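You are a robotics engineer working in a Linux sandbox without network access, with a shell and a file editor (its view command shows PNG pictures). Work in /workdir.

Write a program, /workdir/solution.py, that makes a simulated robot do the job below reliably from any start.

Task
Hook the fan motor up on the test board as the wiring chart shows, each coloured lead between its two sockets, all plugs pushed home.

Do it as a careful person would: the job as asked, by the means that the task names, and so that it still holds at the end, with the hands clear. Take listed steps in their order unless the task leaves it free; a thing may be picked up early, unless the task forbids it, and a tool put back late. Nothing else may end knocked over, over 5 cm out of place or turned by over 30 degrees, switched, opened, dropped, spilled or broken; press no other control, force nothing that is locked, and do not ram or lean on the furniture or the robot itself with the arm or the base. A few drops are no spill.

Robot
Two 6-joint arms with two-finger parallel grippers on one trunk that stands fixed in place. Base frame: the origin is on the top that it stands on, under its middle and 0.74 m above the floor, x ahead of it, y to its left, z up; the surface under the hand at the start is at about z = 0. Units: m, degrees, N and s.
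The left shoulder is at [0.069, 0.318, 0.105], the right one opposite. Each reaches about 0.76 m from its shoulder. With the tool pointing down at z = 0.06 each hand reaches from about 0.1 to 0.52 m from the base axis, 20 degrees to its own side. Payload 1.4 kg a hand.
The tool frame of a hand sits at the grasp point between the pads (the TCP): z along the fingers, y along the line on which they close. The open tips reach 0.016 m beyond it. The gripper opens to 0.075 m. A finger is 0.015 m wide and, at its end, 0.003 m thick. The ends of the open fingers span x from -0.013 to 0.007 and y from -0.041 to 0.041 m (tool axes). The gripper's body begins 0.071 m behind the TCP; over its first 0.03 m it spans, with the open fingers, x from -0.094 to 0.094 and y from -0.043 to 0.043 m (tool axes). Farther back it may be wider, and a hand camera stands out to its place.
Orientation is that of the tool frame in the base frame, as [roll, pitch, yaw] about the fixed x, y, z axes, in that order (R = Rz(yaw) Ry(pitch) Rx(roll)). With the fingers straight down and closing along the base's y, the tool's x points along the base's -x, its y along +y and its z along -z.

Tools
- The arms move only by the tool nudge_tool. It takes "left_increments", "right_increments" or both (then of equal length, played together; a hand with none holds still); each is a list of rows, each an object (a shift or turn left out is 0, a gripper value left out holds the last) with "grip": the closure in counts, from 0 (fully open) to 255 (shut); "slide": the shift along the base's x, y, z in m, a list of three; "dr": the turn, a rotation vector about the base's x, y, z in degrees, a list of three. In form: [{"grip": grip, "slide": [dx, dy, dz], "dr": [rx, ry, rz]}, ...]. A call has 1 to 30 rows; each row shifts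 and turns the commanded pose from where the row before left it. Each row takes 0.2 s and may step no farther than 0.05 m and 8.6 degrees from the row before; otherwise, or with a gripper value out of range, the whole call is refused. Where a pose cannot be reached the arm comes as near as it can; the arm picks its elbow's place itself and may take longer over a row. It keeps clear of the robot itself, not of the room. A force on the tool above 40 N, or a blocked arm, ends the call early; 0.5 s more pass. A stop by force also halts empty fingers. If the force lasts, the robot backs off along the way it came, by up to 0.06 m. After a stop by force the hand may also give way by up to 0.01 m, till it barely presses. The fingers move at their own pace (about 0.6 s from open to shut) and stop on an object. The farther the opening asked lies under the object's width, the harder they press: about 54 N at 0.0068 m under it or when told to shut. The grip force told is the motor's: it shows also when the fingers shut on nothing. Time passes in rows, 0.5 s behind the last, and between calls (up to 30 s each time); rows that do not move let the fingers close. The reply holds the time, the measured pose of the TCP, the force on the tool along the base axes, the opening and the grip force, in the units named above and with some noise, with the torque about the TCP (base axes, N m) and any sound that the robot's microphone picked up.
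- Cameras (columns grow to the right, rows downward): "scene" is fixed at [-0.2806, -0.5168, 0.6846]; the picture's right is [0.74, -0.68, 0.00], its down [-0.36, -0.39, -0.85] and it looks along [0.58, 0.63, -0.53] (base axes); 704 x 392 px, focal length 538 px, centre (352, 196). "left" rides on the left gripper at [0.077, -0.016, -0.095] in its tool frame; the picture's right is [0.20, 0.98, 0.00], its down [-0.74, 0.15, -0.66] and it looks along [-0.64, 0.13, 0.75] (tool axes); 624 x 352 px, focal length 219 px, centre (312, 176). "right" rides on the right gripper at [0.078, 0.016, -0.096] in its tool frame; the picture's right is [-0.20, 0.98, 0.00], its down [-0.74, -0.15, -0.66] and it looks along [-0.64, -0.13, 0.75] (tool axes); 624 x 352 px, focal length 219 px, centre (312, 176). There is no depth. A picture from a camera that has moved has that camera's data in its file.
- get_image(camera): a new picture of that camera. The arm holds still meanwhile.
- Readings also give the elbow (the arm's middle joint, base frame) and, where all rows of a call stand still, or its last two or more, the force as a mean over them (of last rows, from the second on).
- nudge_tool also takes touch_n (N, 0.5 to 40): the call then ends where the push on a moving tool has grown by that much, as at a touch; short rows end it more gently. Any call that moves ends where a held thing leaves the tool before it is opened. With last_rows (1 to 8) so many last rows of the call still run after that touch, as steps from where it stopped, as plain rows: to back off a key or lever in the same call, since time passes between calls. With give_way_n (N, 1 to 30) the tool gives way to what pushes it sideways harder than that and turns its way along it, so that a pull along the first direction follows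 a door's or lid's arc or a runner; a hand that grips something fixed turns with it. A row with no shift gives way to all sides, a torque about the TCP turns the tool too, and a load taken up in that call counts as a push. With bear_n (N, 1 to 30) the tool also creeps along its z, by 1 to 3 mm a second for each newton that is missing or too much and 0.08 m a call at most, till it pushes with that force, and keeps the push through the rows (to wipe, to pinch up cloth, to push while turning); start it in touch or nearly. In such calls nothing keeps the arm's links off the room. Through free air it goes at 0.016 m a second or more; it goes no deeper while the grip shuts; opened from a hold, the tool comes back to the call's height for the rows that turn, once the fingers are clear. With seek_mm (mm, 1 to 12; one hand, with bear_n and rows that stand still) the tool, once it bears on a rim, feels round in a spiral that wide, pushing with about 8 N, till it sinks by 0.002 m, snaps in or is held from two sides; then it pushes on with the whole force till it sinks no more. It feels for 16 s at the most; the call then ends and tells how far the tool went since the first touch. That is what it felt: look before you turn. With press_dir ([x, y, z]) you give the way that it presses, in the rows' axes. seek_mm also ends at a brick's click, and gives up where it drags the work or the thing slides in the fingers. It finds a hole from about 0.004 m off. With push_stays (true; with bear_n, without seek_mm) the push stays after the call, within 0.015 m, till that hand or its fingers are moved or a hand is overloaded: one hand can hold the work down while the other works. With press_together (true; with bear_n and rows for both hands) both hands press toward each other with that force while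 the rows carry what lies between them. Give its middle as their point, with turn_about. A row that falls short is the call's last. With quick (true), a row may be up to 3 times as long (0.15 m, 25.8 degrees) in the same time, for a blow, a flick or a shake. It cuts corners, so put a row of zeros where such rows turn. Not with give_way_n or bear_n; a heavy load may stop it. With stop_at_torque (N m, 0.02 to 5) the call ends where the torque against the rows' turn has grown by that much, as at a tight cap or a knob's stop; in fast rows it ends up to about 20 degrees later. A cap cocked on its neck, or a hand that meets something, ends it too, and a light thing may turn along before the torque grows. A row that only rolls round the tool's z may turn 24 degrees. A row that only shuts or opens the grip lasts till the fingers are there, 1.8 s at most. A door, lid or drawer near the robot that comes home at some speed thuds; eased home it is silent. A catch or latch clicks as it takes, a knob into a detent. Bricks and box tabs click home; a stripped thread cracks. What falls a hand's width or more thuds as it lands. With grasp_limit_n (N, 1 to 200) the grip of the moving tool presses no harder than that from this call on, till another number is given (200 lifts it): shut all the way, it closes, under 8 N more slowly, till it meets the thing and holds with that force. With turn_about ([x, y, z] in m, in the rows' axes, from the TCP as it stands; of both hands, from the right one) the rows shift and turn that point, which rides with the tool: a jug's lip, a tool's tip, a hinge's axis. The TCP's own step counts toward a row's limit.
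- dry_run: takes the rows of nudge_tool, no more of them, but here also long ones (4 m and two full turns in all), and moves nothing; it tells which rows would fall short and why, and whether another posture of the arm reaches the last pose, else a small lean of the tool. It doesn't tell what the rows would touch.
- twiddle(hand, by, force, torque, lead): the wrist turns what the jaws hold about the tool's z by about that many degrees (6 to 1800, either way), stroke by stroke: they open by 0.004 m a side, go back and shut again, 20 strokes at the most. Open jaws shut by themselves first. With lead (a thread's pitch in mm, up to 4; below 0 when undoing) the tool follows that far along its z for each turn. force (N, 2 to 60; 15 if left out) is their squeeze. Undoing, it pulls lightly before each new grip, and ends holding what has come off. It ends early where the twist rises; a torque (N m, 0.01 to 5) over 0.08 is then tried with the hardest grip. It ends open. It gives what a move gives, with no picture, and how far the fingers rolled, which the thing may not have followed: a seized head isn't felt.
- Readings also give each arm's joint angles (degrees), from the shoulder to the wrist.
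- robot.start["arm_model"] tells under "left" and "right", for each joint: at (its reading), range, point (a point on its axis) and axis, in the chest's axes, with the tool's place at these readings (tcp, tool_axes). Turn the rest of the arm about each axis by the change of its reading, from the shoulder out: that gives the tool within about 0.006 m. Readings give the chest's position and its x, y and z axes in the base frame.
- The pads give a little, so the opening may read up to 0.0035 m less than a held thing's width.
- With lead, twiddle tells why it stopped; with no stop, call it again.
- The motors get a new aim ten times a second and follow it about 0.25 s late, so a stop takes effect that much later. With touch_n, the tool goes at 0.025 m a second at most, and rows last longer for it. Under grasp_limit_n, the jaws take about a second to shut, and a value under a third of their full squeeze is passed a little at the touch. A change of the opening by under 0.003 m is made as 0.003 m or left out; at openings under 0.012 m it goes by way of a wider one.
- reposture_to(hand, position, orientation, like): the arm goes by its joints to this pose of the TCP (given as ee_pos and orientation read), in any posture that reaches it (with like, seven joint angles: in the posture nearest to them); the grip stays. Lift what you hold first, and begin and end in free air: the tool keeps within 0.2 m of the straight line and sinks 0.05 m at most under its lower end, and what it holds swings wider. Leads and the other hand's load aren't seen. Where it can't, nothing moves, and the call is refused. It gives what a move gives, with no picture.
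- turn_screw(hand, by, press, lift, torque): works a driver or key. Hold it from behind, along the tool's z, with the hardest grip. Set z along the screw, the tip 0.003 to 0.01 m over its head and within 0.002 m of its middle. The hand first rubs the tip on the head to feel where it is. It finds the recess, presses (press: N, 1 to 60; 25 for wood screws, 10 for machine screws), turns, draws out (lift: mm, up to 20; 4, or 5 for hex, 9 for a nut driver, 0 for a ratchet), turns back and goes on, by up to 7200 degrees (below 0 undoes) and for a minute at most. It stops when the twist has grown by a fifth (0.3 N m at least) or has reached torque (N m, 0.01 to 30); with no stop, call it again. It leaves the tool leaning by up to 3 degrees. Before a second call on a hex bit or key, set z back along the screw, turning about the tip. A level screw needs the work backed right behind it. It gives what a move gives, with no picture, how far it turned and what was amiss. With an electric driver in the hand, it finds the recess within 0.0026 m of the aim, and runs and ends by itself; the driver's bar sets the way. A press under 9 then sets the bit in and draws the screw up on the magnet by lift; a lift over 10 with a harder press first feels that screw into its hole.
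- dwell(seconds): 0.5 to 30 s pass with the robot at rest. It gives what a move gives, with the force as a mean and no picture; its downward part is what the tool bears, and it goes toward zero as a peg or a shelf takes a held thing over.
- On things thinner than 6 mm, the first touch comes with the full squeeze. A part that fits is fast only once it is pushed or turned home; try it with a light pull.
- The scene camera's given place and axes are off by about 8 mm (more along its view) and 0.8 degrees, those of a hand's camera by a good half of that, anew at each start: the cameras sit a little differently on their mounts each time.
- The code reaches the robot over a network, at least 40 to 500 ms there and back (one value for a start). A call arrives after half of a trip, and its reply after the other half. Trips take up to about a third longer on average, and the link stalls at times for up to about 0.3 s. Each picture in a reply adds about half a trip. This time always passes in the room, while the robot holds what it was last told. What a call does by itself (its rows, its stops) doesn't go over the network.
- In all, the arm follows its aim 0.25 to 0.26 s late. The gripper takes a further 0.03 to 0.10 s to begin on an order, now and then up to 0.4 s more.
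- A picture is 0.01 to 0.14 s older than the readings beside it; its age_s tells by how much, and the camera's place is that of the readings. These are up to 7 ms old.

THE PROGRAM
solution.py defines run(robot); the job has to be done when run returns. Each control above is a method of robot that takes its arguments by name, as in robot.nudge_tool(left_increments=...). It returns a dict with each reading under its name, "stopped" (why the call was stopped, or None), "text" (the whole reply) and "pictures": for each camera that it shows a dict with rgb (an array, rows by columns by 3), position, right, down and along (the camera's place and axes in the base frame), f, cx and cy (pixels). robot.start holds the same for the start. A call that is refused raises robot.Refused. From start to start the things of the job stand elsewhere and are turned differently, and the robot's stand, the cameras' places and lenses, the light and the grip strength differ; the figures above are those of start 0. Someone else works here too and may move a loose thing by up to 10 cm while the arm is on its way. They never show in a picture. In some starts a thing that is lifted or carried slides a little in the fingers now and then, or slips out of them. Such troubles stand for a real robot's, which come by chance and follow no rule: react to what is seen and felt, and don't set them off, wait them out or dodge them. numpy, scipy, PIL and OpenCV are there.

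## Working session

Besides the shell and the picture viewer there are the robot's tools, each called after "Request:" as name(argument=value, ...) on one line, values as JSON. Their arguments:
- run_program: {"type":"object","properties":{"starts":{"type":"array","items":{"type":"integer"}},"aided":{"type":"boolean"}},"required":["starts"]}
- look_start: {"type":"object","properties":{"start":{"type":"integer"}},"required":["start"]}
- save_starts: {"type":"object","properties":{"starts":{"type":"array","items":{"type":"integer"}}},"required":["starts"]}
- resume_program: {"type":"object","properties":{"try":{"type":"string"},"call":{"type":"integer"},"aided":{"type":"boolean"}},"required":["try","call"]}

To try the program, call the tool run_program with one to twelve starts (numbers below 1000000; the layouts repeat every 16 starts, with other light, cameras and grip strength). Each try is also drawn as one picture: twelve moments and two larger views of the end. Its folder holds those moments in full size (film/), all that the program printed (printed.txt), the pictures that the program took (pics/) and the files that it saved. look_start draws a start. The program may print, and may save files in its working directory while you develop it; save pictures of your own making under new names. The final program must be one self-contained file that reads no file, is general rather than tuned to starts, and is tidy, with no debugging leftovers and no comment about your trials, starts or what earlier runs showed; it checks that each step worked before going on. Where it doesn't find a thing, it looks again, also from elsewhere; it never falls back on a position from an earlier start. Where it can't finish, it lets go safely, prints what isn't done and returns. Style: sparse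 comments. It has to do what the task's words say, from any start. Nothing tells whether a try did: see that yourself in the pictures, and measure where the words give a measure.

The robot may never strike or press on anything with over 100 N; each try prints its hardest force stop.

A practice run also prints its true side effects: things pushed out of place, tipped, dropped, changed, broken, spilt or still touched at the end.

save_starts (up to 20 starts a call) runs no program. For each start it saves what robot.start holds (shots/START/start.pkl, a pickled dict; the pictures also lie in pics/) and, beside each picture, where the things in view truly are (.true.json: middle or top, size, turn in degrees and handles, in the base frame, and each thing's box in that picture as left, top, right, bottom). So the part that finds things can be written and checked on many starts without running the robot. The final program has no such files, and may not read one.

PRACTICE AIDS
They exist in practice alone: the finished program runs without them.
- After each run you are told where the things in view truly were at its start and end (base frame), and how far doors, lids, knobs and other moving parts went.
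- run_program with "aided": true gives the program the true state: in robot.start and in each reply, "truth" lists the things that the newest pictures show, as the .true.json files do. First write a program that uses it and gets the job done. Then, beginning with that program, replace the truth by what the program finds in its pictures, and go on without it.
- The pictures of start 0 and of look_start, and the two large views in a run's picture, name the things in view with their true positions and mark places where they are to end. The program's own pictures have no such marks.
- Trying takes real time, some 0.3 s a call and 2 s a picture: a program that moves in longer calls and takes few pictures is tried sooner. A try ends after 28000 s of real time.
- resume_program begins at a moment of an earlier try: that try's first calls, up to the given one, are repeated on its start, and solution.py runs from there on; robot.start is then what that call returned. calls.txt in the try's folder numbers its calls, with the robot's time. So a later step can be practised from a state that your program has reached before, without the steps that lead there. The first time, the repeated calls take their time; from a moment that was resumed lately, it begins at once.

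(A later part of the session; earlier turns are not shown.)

```bash
cd /workdir && cat src/cell.py
```

```text
# Boxes in the board's frame, heights from the table: plate, the four blocks, motor, and the chart in steps.
BOXES = np.array([[-0.052, -0.197, 0, 0.259, 0.197, 0.012], [-0.04, 0.098, 0, 0.032, 0.174, DECK],
                  [-0.04, -0.074, 0, 0.032, 0.074, DECK], [-0.04, -0.174, 0, 0.032, -0.098, DECK],
                  [0.078, -0.116, 0, 0.15, 0.104, DECK], [0.18, -0.085, 0, 0.26, 0.075, 0.112]]
                 + [[0.268 + 0.025 * k, -0.217, 0, 0.43, 0.217, 0.045 * (k + 1)] for k in range(6)])
TETHER = 0.3  # how far the fingers may take a plug from its seated mate


def hand_spheres(opening):
    """Centres and radii of the hand in the tool frame; the first two are the fingertips."""
    w = opening / 2
    return np.array([[x, s * y, z, r] for x, y, z, r in (
        (-0.001, w + 0.002, 0.012, 0.004), (-0.008, w + 0.003, -0.008, 0.011), (-0.03, w + 0.01, -0.04, 0.016),
        (-0.084, w + 0.028, -0.066, 0.008), (-0.084, w, -0.066, 0.008), (-0.003, w + 0.028, -0.064, 0.009),
        (-0.075, 0.04, -0.08, 0.015), (-0.044, 0.0, -0.12, 0.04), (0.082, 0.012, -0.1, 0.022),
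        (0.03, 0.0, -0.115, 0.012)) for s in (-1, 1)])


def fingertips(opening):
    return np.array([[0.005, s * (opening / 2 + 0.0012), 0.0145] for s in (-1, 1)])


class Cell:
    """Both arms and the board: calibration, clearances and free travel."""

    def __init__(self, robot):
        self.robot = robot
        self.arms = [Arm(robot, side) for side in ("left", "right")]
        self.board = self.board_guess = None
        self.seated, self.boxes, self.ceiling = set(), BOXES, 0.0
        self.rng, self.doubt = np.random.default_rng(0), 0.0

    def shaken(self, cost):
        """After setbacks, choices of nearly equal cost are made by lot, so that a try is not just repeated."""
        return cost + self.doubt * self.rng.random(np.shape(cost))

    def place(self, points, board=None):
        """From the board's frame, whose origin is on the table under the middle of the near socket row."""
        x, y, yaw = self.board if board is None else board
        return np.asarray(points) @ rot([0, 0, yaw]).T + [x, y, 0]

    def local(self, points):
        return (points - [*self.board[:2], 0]) @ rot([0, 0, self.board[2]])

    def off_plate(self, points):
        local = self.local(points)[..., :2]
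        return norm(np.maximum(np.maximum(BOXES[0, :2] - local, local - BOXES[0, 3:5]), 0))

    def socket(self, name):
        return self.place(SOCKETS[name])

    def mark(self, name, seated):
        self.seated = self.seated | {name} if seated else self.seated - {name}
        posts = [[*(SOCKETS[n] - [0.006, 0.006, 0]), *(SOCKETS[n] + [0.006, 0.006, 0.036])] for n in sorted(self.seated)]
        self.boxes, self.ceiling = np.array([*BOXES, *posts]), 0.12 if self.seated else 0.0

    def other(self, arm):
        return self.arms[arm is self.arms[0]]

    def spheres(self, arm, q, opening):
        p, R, points = arm.frames(q)
        load = [0, 0, 0, 0] if arm.held is None else [*arm.held.tip, 0.004]
        hand = np.r_[[load], hand_spheres(opening), [[*arm.chain.wrist, 0.04]]]
        share = np.zeros((10, 6))
        for row, (joint, t) in zip(share, [(3, 0), (4, 0)] + [(j, t) for j in (2, 1) for t in (0, 0.25, 0.5, 0.75)]):
            row[joint:joint + 2] = 1 - t, t
        centres = np.concatenate([p[..., None, :] + hand[:, :3] @ R.swapaxes(-1, -2), share @ points], -2)
        return centres, np.r_[hand[:, 3], 0.05, 0.04, [0.045] * 8]

    def room(self, points, ceiling=0.0):
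        """Distance from the table, the walls and the board, whose wiring reaches up to `ceiling`."""
        local = self.local(points)
        boxes = np.r_[self.boxes, [[-0.03, -0.17, 0, 0.15, 0.17, ceiling]]]
        gap = np.maximum(boxes[:, :3] - local[..., None, :], local[..., None, :] - boxes[:, 3:])
        apart = norm(np.maximum(gap, 0)) + np.minimum(gap.max(-1), 0)
        return np.min([apart.min(-1), points[..., 2], 0.63 - abs(local[..., 1] + 0.01), 0.45 - local[..., 0]], axis=0)

    def clearance(self, arm, q, opening=OPEN, skip=0, ceiling=None, parked=False):
        """Least gap between the arm and everything else; the first `skip` spheres may touch the work."""
        (centres, radii), other = self.spheres(arm, q, opening), self.other(arm)
        theirs, sizes = self.spheres(other, other.home if parked else other.q, OPEN)
        gaps = [self.room(centres[..., skip:-4, :], self.ceiling if ceiling is None else ceiling) - radii[skip:-4],
                norm(centres[..., :2]) - radii - 0.075, 0.66 - centres[..., 2],
                norm(centres[..., -11:-10, :2] - arm.chain.base[:2]) - 0.08,
                (norm(centres[..., None, :] - theirs) - sizes).min(-1) - radii - 0.035]
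        for own in (*np.moveaxis(centres[..., -4:-1, None, :], -3, 0), *(a.chain.base + 0.04 * UP for a in self.arms)):
            gaps.append(norm(centres[..., :-8, :] - own) - radii[:-8] - 0.063)
        if arm.tether is not None:
            gaps.append(TETHER - norm(centres[..., 1:2, :] - arm.tether))
        return np.concatenate(gaps, -1).min(-1)

    def fits(self, arm, q):
        """Whether the arm can take these postures without meeting the robot itself."""
        return (arm.chain.slack(q) > 0.02) & (self.clearance(arm, np.nan_to_num(q), 0.03, skip=28, parked=True) > -0.006)

    def as_far_as_fits(self, arm, path):
        return list(path[np.cumprod(self.fits(arm, path)) > 0])

    def route(self, arm, q0, q1, opening, margin):
        """Joint vectors from q0 to q1 that keep the margin wherever the two ends allow it."""
        ends = np.array([q0, q1])
        spare = self.clearance(arm, ends, opening) - 0.002

        def reach(a, b):
            path = np.array(sweep(a, b))
            need = np.minimum(margin, (spare + 0.08 * abs(path[:, None] - ends).max(2)).min(1))
            done = path[np.cumprod(self.clearance(arm, path, opening) >= need) > 0]
            return done, len(done) == len(path)

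        def grow(tree, target):
            branch = min(tree, key=lambda nodes: abs(nodes[-1] - target).max())
            done, there = reach(branch[-1], target)
            if len(done):
                tree.append(branch + [done[-1]])
            return there

        trees = [[q0]], [[q1]]
        for k in range(450):
            margin *= 0.99
            mine, theirs = trees[k % 2], trees[1 - k % 2]
            if k:
                spread = self.rng.normal(size=6) * [0.2, 0.25, 0.25, 0.3, 0.3, 0.1] - [0, 0.2, 0.1, 0.2, 0, 0]
                target = (ends[k % 2] if k % 3 else ends.mean(0)) + (0.5 + k / 300) * spread
                grow(mine, np.clip(target, arm.chain.lo + 0.05, arm.chain.hi - 0.05))
            if grow(theirs, mine[-1][-1]):
                break
        else:
            raise Setback(f"no free way for the {arm.side} arm")
        stops = trees[0][-1] + trees[1][-1][-2::-1]
        stops = [q0] + [q for a, b in zip(stops, stops[1:]) for q in sweep(a, b)]
        path, i = [], 0
        while i < len(stops) - 1:
            j = next(j for j in range(len(stops) - 1, i, -1) if j == i + 1 or reach(stops[i], stops[j])[1])
            path, i = path + sweep(stops[i], stops[j]), j
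        return path

    def choose_home(self, arm):
        """A folded posture that leaves the other arm as much of the work as the room allows."""
        q = np.radians(vector(*np.meshgrid(range(-100, 101, 10), (-50, -35, -20), (80, 95, 110), (45, 70), 90, 0))).reshape(-1, 6)
        work = self.place(plane_grid(-0.2, 0.21, -0.35, 0.36, 0.18, 0.1)).reshape(-1, 3)
        centres, radii = self.spheres(arm, q, OPEN)
        apart = (norm(centres[:, :, None] - work) - radii[:, None]).min(1)
        arm.home = q[np.argmin(np.exp(-apart / 0.1).sum(1) - 1e3 * np.minimum(self.clearance(arm, q, parked=True), 0.04))]

    def park(self, arm):
        if abs(arm.home - arm.q).max() > 0.1:
            self.travel(arm, arm.home, margin=0.04)

    def travel(self, arm, q, grip=None, height=None, then=(), via=(), margin=0.02):
        """Goes up, across and down again to q; unless that is its home, the other arm makes room first."""
        def ladder(end):
            p, R = arm.pose(end)
            rise = (max(self.ceiling, 0.06) + 0.05 if height is None else height) - p[2]
            steps = arm.joints(p + np.linspace(0, max(rise, 0), 2 + int(max(rise, 0) / 0.03))[1:, None] * UP, R)
            return [end, *self.as_far_as_fits(arm, steps)] if rise > 0.005 else [end]

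        if q is not arm.home:
            self.park(self.other(arm))
        up, down = ladder(arm.want), ladder(q)
        across = self.tour(arm, [up[-1], *via, down[-1]], arm.opening if grip is None else grip, margin)
        if grip is not None and len(up) > 1:
            arm.run(up[1:])
            up = up[-1:]
        arm.run([*up[1:], *across, *down[-2::-1], *then], grip)

    def tour(self, arm, stops, opening, margin):
        return [q for a, b in zip(stops, stops[1:]) for q in self.route(arm, a, b, opening, margin)]

    def sight(self, arm, view, rough=False):
        """Adds the sockets that a picture shows to the calibration."""
        index, uv = match_sockets(view, self.place(SOCKET_XYZ), *((0.012, 0.07) if rough else (0.003, 0.012)))
        if len(index) >= (6 if rough else 2):
            arm.sightings.append((view.q, view.loads, index, uv))
            self.fit()

    def fit(self):
        n = len(ERROR_SIGMA)

        def misses(arm, error, board):
            sockets, out = self.place(SOCKET_XYZ, board), [np.zeros(0)]
            if arm.sightings:
                q, loads, indices, pixels = zip(*arm.sightings)
                cameras = arm.camera(*arm.pose(np.array(q), np.array(loads), error), error)
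                out += [(arm.lens.project(sockets[index], *camera) - uv).ravel() / 0.7
                        for index, uv, *camera in zip(indices, pixels, *cameras)]
            if arm.tip_pixels is not None:
                camera = arm.camera(np.zeros(3), np.eye(3), error)
                out.append((arm.lens.project(fingertips(OPEN), *camera) - arm.tip_pixels).ravel() / 0.4)
            return np.concatenate(out)

        sigma = np.r_[ERROR_SIGMA, ERROR_SIGMA, 0.02, 0.02, 0.02]
        for _ in range(3):
            x = np.r_[self.arms[0].error, self.arms[1].error, self.board - self.board_guess]
            H, g = np.diag(sigma ** -2.0), x / sigma ** 2
            for k, arm in enumerate(self.arms):
                r, own = misses(arm, arm.error, self.board), np.r_[k * n:k * n + n, 2 * n:2 * n + 3]
                J = np.array([misses(arm, arm.error + e[:n], self.board + e[n:]) - r
                              for e in 1e-6 * np.eye(n + 3)]).T / 1e-6
                weight = 1 / np.maximum(1, abs(r) / 1.5) ** 1.5
                H[np.ix_(own, own)] += J.T * weight @ J
                g[own] += J.T @ (weight * r)
                arm.misfit = 0.7 * float(np.median(abs(r))) if len(r) else math.inf
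            x -= np.linalg.solve(H, g)
            self.arms[0].error, self.arms[1].error, self.board = x[:n], x[n:2 * n], self.board_guess + x[2 * n:]

    def outlooks(self, arm, low, high, targets, slant, margin, lean=0.6):
        """Random free postures with the tool in a box of the board's frame, the targets that each one sees, and the rays."""
        count = 5000
        p = self.place(self.rng.uniform(low, high, (count, 3)))
        R = tool_axes(bearing(p - arm.chain.base) + self.rng.uniform(-1.9, 1.9, count),
                      self.rng.uniform(-0.75, lean, count), self.rng.uniform(-0.5, 0.5, count))
        q = arm.joints(p, R)
        keep = np.flatnonzero((arm.chain.slack(q) > 0.08) & (q[:, 2] > 0.65))[:1200]
        keep = keep[self.clearance(arm, q[keep], parked=True) > margin]
        position, axes = arm.camera(p[keep], R[keep])
        u, v = np.moveaxis(arm.lens.project(targets, position[:, None], axes) - arm.lens.centre, -1, 0)
        rays = targets - position[:, None]
        seen = (abs(u) < 280) & (abs(v) < 155) & ((v < -40) | (abs(u) > 100 + np.minimum(v + 40, 80)))
        return q[keep], seen & (norm(rays) < -rays[..., 2] / math.cos(slant)), rays

    def locate_board(self):
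        pictures = self.robot.start["pictures"]
        for _ in range(4):
            for name in ("scene", "left", "right"):
                votes, board = find_board(View(pictures[name]))
                if votes > 7:
                    self.board = self.board_guess = board
                    for arm in self.arms:
                        self.choose_home(arm)
                    return
            for arm in self.arms:
                arm.run(sweep(arm.want, arm.want - [0, 0.15, 0, 0, 0, 0]))
            pictures = {name: self.robot.get_image(camera=name)["pictures"][name] for name in pictures}
        raise Setback("the test board is not in sight")

    def calibrate(self, arm):
        """Looks at the sockets from postures that differ as much as they can."""
        arm.error, arm.sightings, arm.tip_pixels, arm.misfit = np.zeros(len(ERROR_SIGMA)), [], None, math.inf
        q, seen, _ = self.outlooks(arm, [-0.1, -0.27, 0.08], [0.1, 0.27, 0.18], self.place(SOCKET_XYZ), 1.1, 0.055)
        good = (seen.sum(1) >= 7) & seen[:, 8:].any(1)
        if good.sum() < 8:
            raise Setback(f"the {arm.side} hand has no good view of the board")
        q, worth = q[good], 0.02 * seen[good].sum(1)
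        chosen, views = [worth.argmax()], []
        while len(chosen) < 8:
            chosen.append((worth + norm((q[:, None] - q[chosen]) * [1.5, 1, 1, 1, 1, 0.7]).min(1)).argmax())
        while chosen:
            k = min(chosen, key=lambda k: abs(q[k] - arm.q).max()) if views else chosen[0]
            chosen.remove(k)
            self.travel(arm, q[k], OPEN, height=0, then=[q[k]], margin=0.05)
            views.append(arm.look())
            self.sight(arm, views[-1], rough=len(arm.sightings) < 4)
        self.find_fingertips(arm, views)
        self.fit()
        if len(arm.sightings) < 5 or arm.misfit > 0.6:
            raise Setback(f"the {arm.side} camera's pictures do not agree")

    def find_fingertips(self, arm, views):
        """The fingers are what stays dark in every picture."""
        grey = cv2.resize(np.max([v.log.mean(2) for v in views], 0), None, fx=4, fy=4, interpolation=cv2.INTER_LINEAR)
        grey, tips = np.exp(grey), []
        for u, v in 4 * arm.lens.project(fingertips(OPEN), *arm.camera(np.zeros(3), np.eye(3))):
            u0, v0 = int(u) - 120, int(v) - 120
            patch = grey[v0:v0 + 260, u0:u0 + 240]
            labels = cv2.connectedComponents((patch < np.mean(np.percentile(patch, [5, 70]))).astype(np.uint8))[1]
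            rows, cols = np.nonzero(labels == np.bincount(labels[-1], weights=labels[-1] > 0).argmax())
            tips.append([(u0 + cols[rows < rows.min() + 6].mean() + 0.5) / 4, (v0 + rows.min()) / 4])
        if 110 < np.linalg.norm(np.subtract(*tips)) < 150:
            arm.tip_pixels = np.array(tips)
```

```bash
cd /workdir && cat src/moves.py
```

```text
GRIP = np.array([-0.002, 0.0, 0.0107])  # where a plug's axis is to pass between the pads
LEAN = 0.27  # of the hand, with the plug upright in it
HOME = 0.0177
HOVER = 0.05
RELEASE = 0.026
OUTLET = np.array([-0.07, 0.0, -0.04])  # where the lead of an upright plug leaves the hand
HEADINGS = np.radians(np.arange(-180, 180, 7.5))
# Sides of the blocks against which a plug can be turned upright: x, y and the way they face.
WALLS = np.array([[x, s * y, s * facing] for s in (-1, 1) for x, y, facing in (
    (0.032, 0.156, 0), (0.032, 0.138, 0), (-0.04, 0.136, math.pi), (-0.04, 0.036, math.pi),
    (-0.022, 0.174, math.pi / 2), (0.014, 0.174, math.pi / 2))])


def in_hand(angle, point=GRIP, length=HOLD):
    axis = vector(np.sin(angle), 0, np.cos(angle))
    return Plug(point + length * axis, axis)


def angle_of(held):
    return math.atan2(held.axis[0], held.axis[2])


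def is_plug(opening):
    return 0.0105 < opening < 0.0138


def strain(cell, arm, q, opening, skip=3):
    """Cost of working in these postures: near joint limits, at full stretch, or close to things."""
    slack = arm.chain.slack(q)
    cost, ok = np.full(slack.shape, np.inf), slack > 0.03
    if ok.any():
        gap = cell.clearance(arm, q[ok], opening, skip, 0.0, parked=True)
        cost[ok] = np.where(gap > 0.0, np.exp(-slack[ok] / 0.1) + 2 * np.exp(-q[ok][:, 2] / 0.25) + np.exp(-gap / 0.003), np.inf)
    return cost


def grips(cell, arm, plug, others):
    """Ways to take a plug: cost, joint vectors, the plug's angle in the hand, and the opening."""
    angle, roll = (np.radians(a).reshape(-1, 1) for a in np.meshgrid(np.arange(-99, 100, 6), np.arange(0, 360, 10)))
    across = unit(np.cross(plug.axis, [1e-3, 0, 1]))
    y = np.cos(roll) * across + np.sin(roll) * np.cross(plug.axis, across)
    normal = np.cross(y, plug.axis)
    R = np.stack([np.sin(angle) * plug.axis + np.cos(angle) * normal, y, np.cos(angle) * plug.axis - np.sin(angle) * normal], -1)
    keep = (R[:, 2, 2] < -0.7) & (abs(y[:, 2]) < 0.36)
    R, angle, tilt = R[keep], angle[keep, 0], abs(y[keep, 2])
    p = plug.at(HOLD) - R @ GRIP
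    q, options = arm.joints(p, R), []
    base = 4 * tilt + np.where(cell.fits(arm, arm.joints(p + HOVER * UP, R)), 0, np.inf)
    for opening, extra in ((0.035, 0), (0.027, 0.3), (0.021, 0.8)):
        tips = p[:, None] + hand_spheres(opening)[:2, :3] @ R.swapaxes(1, 2)
        blocked = np.maximum(0.0045 - cell.room(tips + 0.006 * UP), 0).sum(1)
        for other in others:
            apart = norm(tips[:, :, None] - other.at(np.c_[[0.02, 0.027, 0.034, 0.041, 0.048]])).min((1, 2))
            blocked += 0.3 * np.maximum(0.012 - apart, 0)
        options.append((base + extra + blocked / 0.001 + strain(cell, arm, q, opening), q, angle, np.full(len(q), opening)))
    return [np.concatenate(part) for part in zip(*options)]


def pivot_path(cell, arm, held, wall):
    """Joint vectors that carry a held plug's pin against a wall until the plug stands upright."""
    angle, point = angle_of(held), held.at(HOLD)
    side = 1 if angle > LEAN else -1
    first = np.clip(angle - 0.8, LEAN, 0.66) if side > 0 else np.clip(angle + 0.8, -0.2, LEAN)
    slant, t = abs(angle - first), np.linspace(0, 1, 11)
    gap = np.interp(t, [0, 1], [max(HOLD * math.sin(slant), RADIUS) + 0.014, RADIUS - 0.003 * abs(angle - LEAN)])
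    height = np.interp(t, [0.2, 1], [min(0.052, 0.029 + HOLD * math.cos(slant)), 0.0545])
    facing = wall[2] + cell.board[2]
    R = tool_axes(facing + (side < 0) * math.pi, np.interp(t, [0.2, 0.9], [first, LEAN - 0.08 * side]))
    return arm.joints(cell.place([*wall[:2], 0]) + gap[:, None] * level(facing) + height[:, None] * UP - R @ point, R)


def best_wall(cell, arm, held, stops):
    """The cost of the best wall on a way through these points, and that wall."""
    q = np.array([pivot_path(cell, arm, held, wall)[[0, 5, -1]] for wall in WALLS])
    spots = cell.place(WALLS * [1, 1, 0])
    busy = sum(0.15 * np.exp(-(norm((spots - cell.socket(name))[:, :2]) / 0.07) ** 2) for name in cell.seated)
    cost = cell.shaken(strain(cell, arm, q, 0.012).max(1) + busy + sum(norm(spots - stop) for stop in stops))
    return cost.min(), WALLS[cost.argmin()]


def heading_costs(cell, arm, held, name):
    """For each heading, the cost of pushing a held plug into this socket."""
    R = tool_axes(HEADINGS, angle_of(held))
    q = arm.joints(cell.socket(name) + np.array([-HOME, 0.05])[:, None, None] * UP - R @ held.tip, R)
    cost = strain(cell, arm, q, RELEASE).max(0) + 0.05 * np.nan_to_num(q[0, :, 5] ** 2)
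    return np.where(cell.fits(arm, arm.press(q[0], held.tip, -20 * UP)), cost, np.inf)


def pinch_costs(cell, name, outlet, mate):
    """For each heading, the risk that the lead, on its way to `mate`, gets under its own plug."""
    return 2 * np.maximum(0.3 - outlet * level(bearing(mate - cell.socket(name))) @ level(HEADINGS).T, 0)


def slack_costs(cell, name, outlet):
    """For each heading, the risk that the finished lead comes to lie on a free socket."""
    heap = cell.socket(name) + 0.06 * outlet * level(HEADINGS)
    return sum(0.7 * np.exp(-(norm(heap - cell.socket(other)) / 0.06) ** 2)
               for other in sorted(SOCKETS.keys() - cell.seated - {name, MATES[name]}))


def inspection(cell, arm, q):
    """A posture above a grip from which the camera looks down on the plug."""
    p, R = arm.pose(q)
    lean, turn = -math.asin(R[2, 0]), np.radians([0, 10, 20, 30, 40])
    above = arm.joints(p + HOVER * UP, R @ rot(turn[:, None] * [0, 1, 0]))
    return above[np.argmin(strain(cell, arm, above, OPEN).clip(0, 9) + 3 * np.maximum(lean - turn, 0) + turn)]


def take(cell, arm, q, angle, opening):
    """From above a plug, goes down and shuts the fingers on it."""
    p, R = arm.pose(q)
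    heights = np.array([0.04, 0.028, 0.016, 0.008, 0.002, -0.002])
    path = list(arm.joints(p + heights[:, None] * UP, R))
    arm.run(arm.line(p + heights[0] * UP, R) + arm.run_up(path[:3]), opening, grasp_limit_n=200)
    if norm(arm.pose()[0] - arm.pose(path[2])[0]) > 0.004:
        arm.run(arm.run_up(path[:3]))
    arm.run(path[3:], free=False)
    shut(arm, opening)
    arm.held, arm.outlet = in_hand(angle), 1 if angle > 0 else -1


def shut(arm, opening):
    arm.run([], 0, hold=4)
    if not is_plug(arm.opening):
        arm.run([], opening, hold=2)
        raise Setback("the fingers did not shut on a plug")


def pivot(cell, arm, wall):
    """Turns the plug upright in a light grip."""
    path, outward = pivot_path(cell, arm, arm.held, wall), level(wall[2] + cell.board[2])
    turned, point = angle_of(arm.held) - LEAN, arm.held.at(HOLD)
    carry(cell, arm, path[0])
    arm.run([], 0, hold=4, grasp_limit_n=3)
    force = np.interp(np.arange(len(path)), [1, 4, 10], [0, 1.0, 2.2])
    path = arm.press(path, point, -force[:, None, None] * outward)
    arm.run([*path[1:], path[-1]], free=False)
    arm.run([], 0, hold=3, grasp_limit_n=200)
    arm.held = in_hand(LEAN, point - [0.005 * turned, 0, 0])
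    flat = arm.pose()
    if not is_plug(arm.opening):
        raise Setback("the plug slipped off the pads")
    R = tool_axes(bearing(-flat[1][:, 0]), LEAN)
    spot = cell.place([*wall[:2], DECK - 0.009]) - R @ arm.held.tip
    path = arm.joints(spot + np.array([0.012, 0.012, 0.008, 0.004, 0, -0.004, -0.006])[:, None] * outward, R)
    arm.run([*path, *2 * [arm.press(path[-1], arm.held.tip, -outward)]], free=False)
    touched = (arm.pose()[0] - arm.pose(arm.want)[0]) @ outward > 0.004
    held = gauge(cell, arm, wall, flat)
    arm.run([arm.q, path[0]], free=False)
    if not touched or abs(angle_of(held) - LEAN) > 0.33:
        raise Setback("the plug did not come upright in the fingers")
    arm.held = held


def gauge(cell, arm, wall, flat):
    """Where the plug sits in the hand, from two poses in which it touched the wall: with its barrel, and with its pin."""
    outward, foot = level(wall[2] + cell.board[2]), cell.place([*wall[:2], 0])
    shift, angle = (a.ravel() for a in np.meshgrid(np.arange(-0.016, 0.016, 0.0002), np.arange(-0.7, 0.7, 0.015)))
    plugs = in_hand(LEAN + angle[:, None], (arm.held.at(HOLD) + shift[:, None] * [1, 0, 0])[:, None])
    s = np.arange(0.002, 0.034, 0.001)
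    cost = (shift / 0.006) ** 2 + (angle / 0.2) ** 2
    for p, R in (flat, arm.pose()):
        points = p + plugs.at(s[:, None]) @ R.T
        gap = (points - foot) @ outward - np.where(s < PIN, 0.002, RADIUS) + np.maximum(points[..., 2] - DECK + 0.001, 0) * 2
        cost += (gap.min(1) / 0.0004) ** 2
    return Plug(plugs.tip[cost.argmin(), 0], plugs.axis[cost.argmin(), 0])


def aloft(cell, arm, point, near):
    """A posture much like `near` in which the held plug's lead hangs down from about this point, and its cost."""
    turn, shift = cell.rng.normal(size=(2, 2500, 3)) * [[[0.6] * 3], [[0.02, 0.02, 0.015]]]
    R = rot(turn) @ arm.pose(near)[1]
    q = arm.joints(point + shift - R @ (OUTLET * [arm.outlet, 1, 1]), R)
    cost = 0.4 * norm(q - near) + 2 * np.maximum(-arm.outlet * R[:, 2, 0] - 0.5, 0) + (norm(shift) / 0.04) ** 2
    ok = np.flatnonzero(arm.chain.slack(q) > 0.12)
    if not len(ok):
        return np.inf, near
    gap = cell.clearance(arm, q[ok], arm.opening, parked=True)
    cost = cost[ok] + np.where(gap > 0.025, np.exp((0.025 - gap) / 0.015), np.inf) + 2 * np.exp(-q[ok, 2] / 0.25)
    return cost.min(), q[ok[cost.argmin()]] if cost.min() < np.inf else near


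def carry(cell, arm, q, height=None, then=()):
    """Takes a held plug to q. A lead whose other end is plugged in goes high over that end, clear of the other plugs."""
    via = []
    if arm.tether is not None and norm(arm.pose(q)[0] - arm.pose()[0]) > 0.05:
        cost, top = aloft(cell, arm, arm.tether + 0.27 * UP, (arm.want + q) / 2)
        via = [top] if cost < np.inf else []
    cell.travel(arm, q, height=height, then=then, via=via)


class Socket:
    """An arm's work at one socket, with an upright plug whose lead runs to `mate`."""

    def __init__(self, cell, arm, name, held, mate):
        self.cell, self.arm, self.name, self.held, self.mate = cell, arm, name, held, mate
        self.tried = []

    def face(self):
        """Chooses the hand's heading, unlike those that were tried before."""
        cost = heading_costs(self.cell, self.arm, self.held, self.name)
        cost += pinch_costs(self.cell, self.name, self.arm.outlet, self.mate)
        cost += slack_costs(self.cell, self.name, self.arm.outlet) * (MATES[self.name] in self.cell.seated)
        cost += sum(0.6 * np.exp(-(wrap(HEADINGS - heading) / 0.35) ** 2) for heading in self.tried)
        if cost.min() == np.inf:
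            raise Setback(f"socket {self.name} is out of reach")
        self.tried.append(HEADINGS[self.cell.shaken(cost).argmin()])
        self.R = tool_axes(self.tried[-1], angle_of(self.held))
        self.place, self.shift = self.cell.socket(self.name), np.zeros(3)

    def joints(self, offset, turn=(0, 0, 0)):
        R = rot(turn) @ self.R
        q = self.arm.joints(self.place + self.shift + offset - R @ self.held.tip, R)
        if self.arm.chain.slack(q).min() < -0.05:
            raise Setback(f"socket {self.name} is at the edge of the arm's reach")
        return q

    def push(self, offset, force, turn=(0, 0, 0)):
        return self.arm.press(self.joints(offset, turn), self.held.tip, -force * UP)

    def tip(self):
        return self.arm.where(self.held.tip) - self.place

    def sight(self):
        """Corrects the socket's place by the sockets round it that the hand's camera sees."""
        view, sockets = self.arm.look(), self.cell.place(SOCKET_XYZ)
        index, uv = match_sockets(view, sockets, 0.002, 0.008)
        weight = np.exp(-norm(sockets[index] - self.place) / 0.03)
        self.place = self.place + weight @ (view.on_plane(uv, DECK) - sockets[index]) / (weight.sum() + 0.03)

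    def land(self, spot):
        stroke = list(self.joints(spot + np.array([0.012, 0.006, 0.001])[:, None] * UP))
        self.arm.run(self.arm.run_up(stroke) + [self.push(spot - 0.002 * UP, 1.5), self.push(spot - 0.003 * UP, 2.5)], free=False)
        if self.tip()[2] > -0.003:
            self.shift -= np.clip(self.tip() - spot, -0.004, 0.004) * [0.7, 0.7, 0]

    def wiggle(self, spot):
        circle = 0.006 * level(np.arange(7) * math.pi / 3)
        self.arm.run([self.push(spot + step - 0.003 * UP, 2) for step in (*circle, 0)], free=False, lead=False)

    def approach(self):
        """Comes in with the lead trailing, finds the socket in a picture and the plug's length by touching the block."""
        self.face()
        beside, out = 0.009 * self.R[:, 1] * [1, 1, 0], self.arm.outlet * level(self.tried[-1])
        way = [(0, 0.016), (0, 0.035), (0, 0.06)] + [(0, 0.085), (0.035, 0.085), (0.07, 0.085)] * (self.arm.tether is not None)
        points = self.place + beside + np.array(way) @ [out, UP]
        path = self.cell.as_far_as_fits(self.arm, self.arm.joints(points - self.R @ self.held.tip, self.R))[::-1]
        if not path:
            raise Setback(f"socket {self.name} is out of reach")
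        carry(self.cell, self.arm, path[0], max(self.arm.pose(path[0])[0][2], 0.15), path[1:])
        self.sight()
        for _ in range(2):
            self.land(beside)
            excess = self.tip()[2]
            self.held.tip = self.held.at(-excess)
            if abs(excess) < 0.005:
                break
        if not 0.028 < self.held.tip[2] < 0.054:
            raise Setback("the plug has shifted in the fingers")

    def enter(self):
        """Sets the pin down wherever the hole is most likely, and wiggles it, until it sinks."""
        grid = plane_grid(-0.012, 0.0121, -0.008, 0.0081, 0, 0.0005)
        odds = (1 + np.square(grid / [0.004, 0.0022, 1]).sum(-1)) ** -2.5
        spots = grid @ rot(bearing(self.R[:, 0]) * UP).T
        for _ in range(12):
            spot = spots.reshape(-1, 3)[blur(odds, 2.5).argmax()]
            self.land(spot)
            if self.tip()[2] > -0.003:
                self.wiggle(spot)
            if self.tip()[2] < -0.003:
                return True
            odds *= 1 - 0.92 * np.exp(-(norm(spots - self.tip() * [1, 1, 0]) / 0.002) ** 4)
        return False

    def shove(self, force, rock):
        """Pushes or pulls along the socket, rocking the plug about its tip so that it cannot jam."""
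        aim = max(self.tip()[2] - math.copysign(0.006, force), -HOME) * UP
        turns = [rock * r * level(k * math.pi / 3) for k, r in enumerate([0.5, 0.8, 1, 1, 1, 1, 0.8, 0.6, 0.3]) if rock]
        self.arm.run([self.push(aim, force, turn) for turn in [(0, 0, 0), *turns, (0, 0, 0)]], free=False, lead=False)

    def seat(self, limit):
        """Pushes harder and harder until the plug is heard to snap in, and then once more."""
        for force, rock in ((7, 0), (12, 0), (12, 0.11), (17, 0.12), (22, 0.12)):
            if force <= limit and not self.arm.snapped:
                self.shove(force, rock)
        if self.arm.snapped:
            self.shove(12, 0.05)

    def clear(self, width):
        """Pushes leads away from the socket, with the pin sliding round it on the block."""
        turn = self.cell.rng.choice([-1, 1]) * np.arange(14) * math.pi / 5 + self.cell.rng.choice([0, math.pi])
        spots = np.interp(np.arange(14), [0, 2], [0.25, 1])[:, None] * level(turn) * [0.025, width, 0]
        self.land(spots[0])
        self.arm.run([self.push(spot - 0.002 * UP, 1.5) for spot in spots[1:]], free=False)
        self.arm.run([self.joints(spots[-1] + 0.02 * UP), self.joints(0.02 * UP)], free=False)

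    def insert(self):
        """Whether the plug went home. A lead under its collar holds it up; then it comes out for another go."""
        for k, limit in enumerate((12, 12, 12, 22)):
            self.approach()
            if k:
                self.clear(0.012 + 0.001 * k)
            if not self.enter():
                return False
            self.held.tip = self.held.tip - self.tip() * [1, 1, 0] @ self.R
            self.arm.snapped = False
            with attempt():
                self.seat(limit)
            if self.arm.snapped:
                return True
            self.pull()
            if not is_plug(self.arm.opening):
                raise Setback("the plug slipped out of the fingers")
        return False

    def pull(self):
        for force in (2, 6, 10, 14, 19, 24, 28):
            if self.tip()[2] < -0.001:
                self.shove(-force, 0.05 * (force > 9))
        if self.tip()[2] < -0.001:
            self.cell.mark(self.name, True)
            let_go(self.cell, self.arm)
            raise Setback(f"the plug does not come out of socket {self.name}")
        self.arm.run([self.joints(0.025 * UP)])
        self.arm.popped = False

    def grasp(self):
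        """Takes hold of the plug that stands in the socket."""
        def stroke():
            return list(self.joints(np.c_[[-0.05, -0.035, -0.02, -0.01, 0]] * self.R[:, 2] - HOME * UP))

        self.arm.outlet = 1
        self.face()
        self.cell.travel(self.arm, stroke()[0], RELEASE)
        self.sight()
        self.arm.run(self.arm.run_up(stroke()), free=False, grasp_limit_n=200)
        shut(self.arm, RELEASE)
        p, R = self.arm.pose()
        self.held.tip = (self.place - HOME * UP - p) @ R * [1, 0, 1]
        self.arm.held = self.held


def let_go(cell, arm):
    """Takes the load off, opens a little and draws back along the fingers."""
    p, R = arm.pose()
    arm.run([arm.q], free=False, lead=False)
    arm.run([], max(RELEASE, arm.opening), hold=2)
    arm.held = arm.tether = None
    arm.run(cell.as_far_as_fits(arm, arm.joints(p - np.array([0.015, 0.03, 0.05])[:, None] * R[:, 2], R)))
```

```bash
cd /workdir && cat src/job.py src/find.py
```

```text
DETOUR = 4.0  # the cost of laying a plug down and taking it anew
HANG = 0.41
TURN_RISK = (-69, -63, -51, 0, 57, 69, 75, 81, 87), (9, 2.2, 1.2, 0, 0, 0.2, 0.9, 2.5, 9)  # by the plug's angle in the hand


class Job:
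    def __init__(self, robot):
        self.cell, self.hints, self.detour = Cell(robot), {colour: [] for colour in WIRING}, DETOUR
        self.finder, self.sense = None, 1

    def prepare(self):
        cell = self.cell
        cell.locate_board()
        for arm in cell.arms:
            persist(cell.calibrate, arm)
        self.finder, self.sense = Finder(cell), 1 if cell.board[1] > -0.03 else -1

    def order(self):
        """The leads from one end of the board to the other, toward the arm that is nearer."""
        return sorted(WIRING, key=lambda colour: self.sense * SOCKETS[WIRING[colour][0]][1])

    def vacant(self, colour):
        names = [name for name in WIRING[colour] if name not in self.cell.seated]
        return sorted(names, key=lambda name: (SOCKETS[name][0], self.sense * SOCKETS[name][1]))

    def anchor(self, colour):
        """Where the lead leaves its seated plug, if it has one."""
        return next((self.cell.socket(name) + 0.04 * UP for name in WIRING[colour] if name in self.cell.seated), None)

    def crowding(self, spots):
        """A cost for laying a plug near the loose leads."""
        others = [other for kind in self.finder.known for other in self.finder.trusted(kind)]
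        return sum(np.exp(-(norm(spots[:, None] - other.at(np.c_[[0.01, 0.04, 0.08, 0.12, 0.16]])).min(1) / 0.045) ** 2)
                   for other in others)

    def onward(self, arm, outlet, names):
        """The best socket for a plug in this hand, and what it costs to bring the plug home there."""
        cell, options = self.cell, []
        for k, name in enumerate(names):
            cost = heading_costs(cell, arm, in_hand(LEAN), name)
            if len(names) == 1:
                cost += 0.5 * (pinch_costs(cell, name, outlet, cell.socket(MATES[name])) + slack_costs(cell, name, outlet))
            options.append((cost.min() + 1.5 * k, name))
        return min(options)

    def plan(self, plug, names, arms):
        """The best way to take a plug: cost, arm, joints, angle, opening, and its socket (None: move it only)."""
        cell, options = self.cell, []
        others = [other for kind in self.finder.known for other in self.finder.trusted(kind)
                  if not other.near(plug) and other.near(plug, 0.06)]
        for arm in arms:
            cost, q, angle, opening = grips(cell, arm, plug, others)
            if not np.isfinite(cost).any():
                continue
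            rest, name = zip(*(self.onward(arm, outlet, names) for outlet in (-1, 1)))
            rest = np.add(rest, [best_wall(cell, arm, in_hand(a), [plug.tip])[0] for a in (-1.0, 1.2)])
            onward = np.where(angle < 0, *rest) + np.interp(np.degrees(angle), *TURN_RISK)
            cost = cost + np.minimum(onward, self.detour + 0.3 * abs(abs(angle) - 1.1))
            k = cell.shaken(cost + 0.1 * np.nan_to_num(abs(q - arm.q).max(1))).argmin()
            options.append((cost[k], arm, q[k], angle[k], opening[k], name[int(angle[k] > 0)] if onward[k] < self.detour else None))
        return min(options, key=lambda option: option[0], default=(np.inf,))

    def fetch(self, colour):
        """Finds a loose plug of this colour and takes it; returns the arm and the socket to go to."""
        cell, finder, names = self.cell, self.finder, self.vacant(colour)
        plugs = (finder.trusted(colour) or finder.search(colour, self.hints[colour], self.anchor(colour)))[:len(names)]
        finder.known[colour] = []
        if not plugs:
            raise Stranded(f"no loose {colour} plug in sight")
        self.hints[colour] = [plug.at(HOLD) for plug in plugs]
        plug, way = min(((plug, self.plan(plug, names, cell.arms)) for plug in plugs), key=lambda option: option[1][0])
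        for k in range(4):
            if way[0] == np.inf or len(names) == 1 and way[0] > self.detour + 3:
                finder.duds.append(plug)
                raise Stranded(f"no way to take the {colour} plug")
            arm, aim = way[1:3]
            hover = inspection(cell, arm, aim)
            cell.travel(arm, hover, OPEN, None if k == 0 or abs(hover - arm.q).max() > 0.6 else 0, [hover])
            if k == 3:
                break
            finder.look(arm)
            fresh, finder.known[colour] = finder.trusted(colour, min(0.42, finder.trust(plug) - 0.1)), []
            if not fresh:
                raise Setback(f"the {colour} plug is not where it was")
            plug = min(fresh, key=lambda new: norm(new.at(HOLD) - plug.at(HOLD)))
            plugs = [plug, *(other for other in fresh + plugs if not other.near(plug, 0.02))][:len(names)]
            self.hints[colour], finder.known[colour] = [other.at(HOLD) for other in plugs], plugs
            way = self.plan(plug, names, [arm] if k else cell.arms)
            finder.known[colour] = []
            if way[0] < self.detour + 3 and way[1] is arm and abs(way[2] - aim).max() < 0.35:
                break
        try:
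            take(cell, *way[1:5])
        except Setback:
            finder.duds.append(plug)
            raise
        arm.tether = self.anchor(colour)
        self.hints[colour] = self.hints[colour][1:]
        return arm, way[5]

    def put_down(self, colour, arm):
        """Lays the held plug on a free part of the table from where it can be taken to its socket."""
        cell, count, names = self.cell, 3000, self.vacant(colour)
        p, R = arm.pose()
        now = Plug(p + R @ arm.held.tip, R @ arm.held.axis)
        angle = angle_of(arm.held)
        lean = np.clip(angle - math.copysign(math.pi / 2, angle), -0.55, 0.65)
        heading = cell.rng.uniform(-math.pi, math.pi, count)
        spot = cell.place(cell.rng.uniform([-0.2, -0.42, RADIUS], [0.22, 0.42, RADIUS], (count, 3)))
        R, axis = tool_axes(heading, lean), -math.copysign(1, angle) * level(heading)
        rise = max(HOLD * math.cos(angle - lean) - 0.003, 0) + 0.003
        q = arm.joints(spot + rise * UP - R @ arm.held.at(HOLD), R)
        free = np.min([cell.off_plate(spot + s * axis) for s in (-0.03, 0.04)], 0) > 0.04
        cost = strain(cell, arm, q, RELEASE) + np.where(free & (spot[:, 0] > 0.1), 0, np.inf) + 2 * self.crowding(spot)
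        cost += 2 * norm(spot - now.tip) - 0.7 * axis @ now.axis + 3 * norm(spot - cell.socket(names[0]))
        held, tether, arm.held, arm.tether = arm.held, arm.tether, None, None
        best, tried = (np.inf, None), []
        for k in np.argsort(cost)[:np.isfinite(cost).sum()]:
            if len(tried) < 25 and all(norm(spot[k] - spot[j]) + 0.1 * norm(axis[k] - axis[j]) > 0.05 for j in tried):
                tried.append(k)
                best = min(best, (cost[k] + self.prospect(Plug(spot[k] + HOLD * axis[k], axis[k]), names), k))
        arm.held, arm.tether = held, tether
        if best[1] is not None:
            carry(cell, arm, q[best[1]])
        self.hints[colour].append(arm.where(held.at(HOLD)))
        let_go(cell, arm)

    def prospect(self, plug, names):
        """What it would cost to take a plug from this place to a socket."""
        way = self.plan(plug, names, self.cell.arms)
        return min(way[0] + 3 * (way[-1] is None), 12)

    def lay_out(self, colour, arm, name):
        """Lifts the whole lead, and lays its loose end on open table within reach of the socket."""
        cell, socket, held = self.cell, self.cell.socket(name), arm.held
        turn, distance = (a.ravel() for a in np.meshgrid(np.radians(np.arange(0, 360, 12)), np.arange(0.15, 0.29, 0.02)))
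        spots = socket * [1, 1, 0] + distance[:, None] * level(turn) + RADIUS * UP
        span = norm((spots[:, None] - socket - 0.058 * arm.outlet * level(HEADINGS))[..., :2])
        costs = heading_costs(cell, arm, held, name) + pinch_costs(cell, name, arm.outlet, spots)
        costs += (np.maximum(span - 0.17, 0) / 0.035) ** 2
        cost = cell.shaken(costs.min(1) + 1.5 * self.crowding(spots) + 4 * np.exp(-cell.off_plate(spots) / 0.04))
        usable = (cell.off_plate(spots) > 0.05) & (spots[:, 0] > 0.09) & (cell.local(spots)[:, 0] < 0.12) & (cost < np.inf)
        R = tool_axes(HEADINGS[costs.argmin(1)], angle_of(held))
        final = arm.joints(socket + 0.06 * UP - R @ held.tip, R)
        above = np.mean([arm.pose()[0], *self.hints[colour][:1]], 0) * [1, 1, 0] + HANG * UP
        raised = aloft(cell, arm, above, arm.want)[1]
        arm.held, options, tried = None, [], []
        for k in sorted(np.flatnonzero(usable), key=lambda k: cost[k]):
            if len(options) < 10 and all(norm(spots[k] - spots[j]) > 0.03 for j in tried):
                tried.append(k)
                effort, over = aloft(cell, arm, spots[k] + 0.03 * level(turn[k]) + HANG * UP, final[k])
                if effort < np.inf:
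                    mates = [Plug(spots[k] + HOLD * axis, axis) for axis in level(turn[k] + np.array([-0.4, 0.4]))]
                    options.append((cost[k] + 0.6 * effort + np.mean([self.prospect(mate, [MATES[name]]) for mate in mates]), k, over))
        arm.held = held
        if options:
            cell.travel(arm, raised, height=0.22)
        for _, k, over in sorted(options, key=lambda option: option[0])[:3]:
            low = aloft(cell, arm, spots[k] - 0.02 * level(turn[k]) + 0.25 * UP, (over + final[k]) / 2)[1]
            try:
                path = np.array([raised, *cell.tour(arm, [raised, over, low], arm.opening, 0.035)])
            except Setback:
                continue
            arm.run(np.stack([(path[:-1] + path[1:]) / 2, path[1:]], 1).reshape(-1, 6))
            self.hints[colour] = [spots[k]]
            return

    def mate(self, colour, name):
        """Where the lead of the plug for this socket runs to."""
        if MATES[name] in self.cell.seated:
            return self.cell.socket(MATES[name])
        return self.hints[colour][0] if self.hints[colour] else np.zeros(3)

    def plug_in(self, colour, arm, name):
        """Takes a held, upright plug to its socket and pushes it home."""
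        arm.tether = self.anchor(colour)
        if arm.tether is None:
            self.lay_out(colour, arm, name)
        if not Socket(self.cell, arm, name, arm.held, self.mate(colour, name)).insert():
            raise Setback(f"the {colour} plug did not get into socket {name}")
        self.cell.mark(name, True)
        let_go(self.cell, arm)

    def connect(self, colour):
        """Brings one loose plug of this lead into a socket."""
        cell = self.cell
        arm, name = self.fetch(colour)
        if name is not None:
            cost, wall = best_wall(cell, arm, arm.held, [arm.pose()[0] if arm.tether is None else arm.tether])
            if cost < np.inf:
                pivot(cell, arm, wall)
                return self.plug_in(colour, arm, name)
        self.detour += 1.5
        self.put_down(colour, arm)

    def take_seated(self, colour, name):
        """Takes hold of the plug that stands in a socket."""
        cell = self.cell
        cell.mark(name, False)
        try:
            arm = min(cell.arms, key=lambda arm: cell.shaken(heading_costs(cell, arm, in_hand(LEAN), name).min()))
            socket = Socket(cell, arm, name, in_hand(LEAN), self.mate(colour, name))
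            socket.grasp()
        except Setback:
            cell.mark(name, True)
            raise
        return socket

    def reseat(self, colour, name):
        """Pulls a plug and puts it in again; a loose mate that was hard to find or take is brought into the open."""
        socket = self.take_seated(colour, name)
        socket.pull()
        self.plug_in(colour, socket.arm, name)

    def recover(self, colour):
        for arm in self.cell.arms:
            if arm.held is not None:
                if is_plug(arm.opening):
                    self.put_down(colour, arm)
                else:
                    self.hints[colour].append(arm.where(arm.held.at(HOLD)))
                    let_go(self.cell, arm)

    def wire(self, colour, tries=10):
        """Works at one lead until both its plugs are home, or the tries run out."""
        self.cell.doubt, self.detour, misses = 0.0, DETOUR, 0
        self.finder.known.setdefault(colour, [])
        for _ in range(tries):
            if not self.vacant(colour):
                break
            try:
                self.recover(colour)
                if misses >= 3 and len(self.vacant(colour)) == 1:
                    misses = 0
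                    self.reseat(colour, MATES[self.vacant(colour)[0]])
                self.connect(colour)
            except Setback as setback:
                print(setback)
                misses += 3 if isinstance(setback, Stranded) else 1
                self.cell.doubt = min(self.cell.doubt + 0.15, 0.6)
        with attempt():
            persist(self.recover, colour)
        if not self.vacant(colour):
            del self.finder.known[colour]

    def review(self):
        """Looks at the sockets from several sides, and strikes off those that show as empty."""
        cell, options = self.cell, []
        sockets = cell.place(SOCKET_XYZ)
        for arm in cell.arms:
            q, seen, rays = cell.outlooks(arm, [-0.12, -0.28, 0.08], [0.2, 0.28, 0.17], sockets, 1.15, 0.02, 1.0)
            options += [(arm, *option) for option in zip(q, seen * (0.2 * norm(rays[..., :2]) / norm(rays) ** 2) ** 2, bearing(rays))]
        arms, q, worth, sides = zip(*options)
        q, worth, sides, need = np.array(q), np.minimum(worth, 1), np.array(sides), np.ones(len(sockets))
        for _ in range(8):
            k = (worth @ need * [math.exp(-0.1 * abs(posture - arm.q).max()) for arm, posture in zip(arms, q)]).argmax()
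            need = need * (1 - 0.75 * worth[k])
            worth = worth * (1 - 0.9 * worth[k] * np.exp(-(wrap(sides - sides[k]) / 0.4) ** 2))
            cell.travel(arms[k], q[k], OPEN, then=[q[k]])
            arms[k].look()


class Finder:
    """Keeps track of the loose plugs, and searches for them."""

    def __init__(self, cell):
        self.cell, self.known, self.duds = cell, {colour: [] for colour in PLASTICS}, []
        grid = cell.place(plane_grid(-0.33, 0.42, -0.58, 0.59, RADIUS, 0.025)).reshape(-1, 3)
        for height in (0.012, DECK):
            grid[cell.room(grid) < 0, 2] = height + RADIUS
        self.grid = grid[(cell.room(grid) > 0) & (grid[:, 0] > 0)]

    def trust(self, plug):
        """A plug's score, less what speaks against it: the print on the board, or a grip that found nothing."""
        on_board = self.cell.off_plate(plug.at(HOLD)) == 0
        return plug.score - 0.3 * on_board - 0.12 * sum(plug.near(dud) for dud in self.duds)

    def trusted(self, colour, least=0.5):
        return sorted((plug for plug in self.known[colour] if self.trust(plug) > least), key=self.trust)[::-1]

    def look(self, arm):
        scene = Scene(self.cell, arm, arm.look())
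        for colour, old in self.known.items():
            found = find_plugs(scene, colour)
            self.known[colour] = found + [plug for plug in old if not scene.covers(plug.at(np.c_[[PIN, 0.05]])).all()
                                          and not any(plug.near(new, 0.02) for new in found)]
        return scene

    def search(self, colour, hints, anchor):
        """Looks where a plug is most likely, then farther afield, until one shows."""
        cell, local = self.cell, self.cell.local(self.grid)
        outside = norm(np.maximum(abs(local[:, :2] - [0.1, 0]) - [0.155, 0.2], 0))
        weight = np.where(outside > 0, np.exp(-outside / 0.1), 0.2) * (0.02 if hints else 1)
        weight = weight + sum(np.exp(-norm(self.grid - hint) / 0.04) for hint in hints)
        if anchor is not None:
            weight = weight * (norm(self.grid - anchor) < TETHER + 0.12)
        self.known[colour] = []
        outlooks = [cell.outlooks(arm, [-0.25, -0.5, 0.07], [0.3, 0.5, 0.22], self.grid, 0.95, 0.035) for arm in cell.arms]
        for k in range(12 if anchor is None else 4):
            options = []
            for arm, (q, seen, rays) in zip(cell.arms, outlooks):
                worth = (seen * np.clip((RANGE - norm(rays)) / 0.15, 0, 1)) @ weight / weight.sum()
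                worth *= np.exp(-0.25 * abs(q - arm.q).max(1))
                options.append((worth.max(), arm, q[worth.argmax()]))
            _, arm, q = max(options, key=lambda option: option[0])
            cell.travel(arm, q, OPEN, then=[q])
            scene = self.look(arm)
            if self.trusted(colour, 0.55 - 0.025 * k):
                return self.trusted(colour, 0.55 - 0.025 * k)
            weight = weight * np.where(scene.covers(self.grid), 0.1, 0.9)
            weight = weight + sum(0.05 * weight.sum() * np.exp(-norm(self.grid - plug.at(HOLD)) / 0.015)
                                  for plug in self.trusted(colour, 0.35) if plug.score > 0.35)
        return []
```

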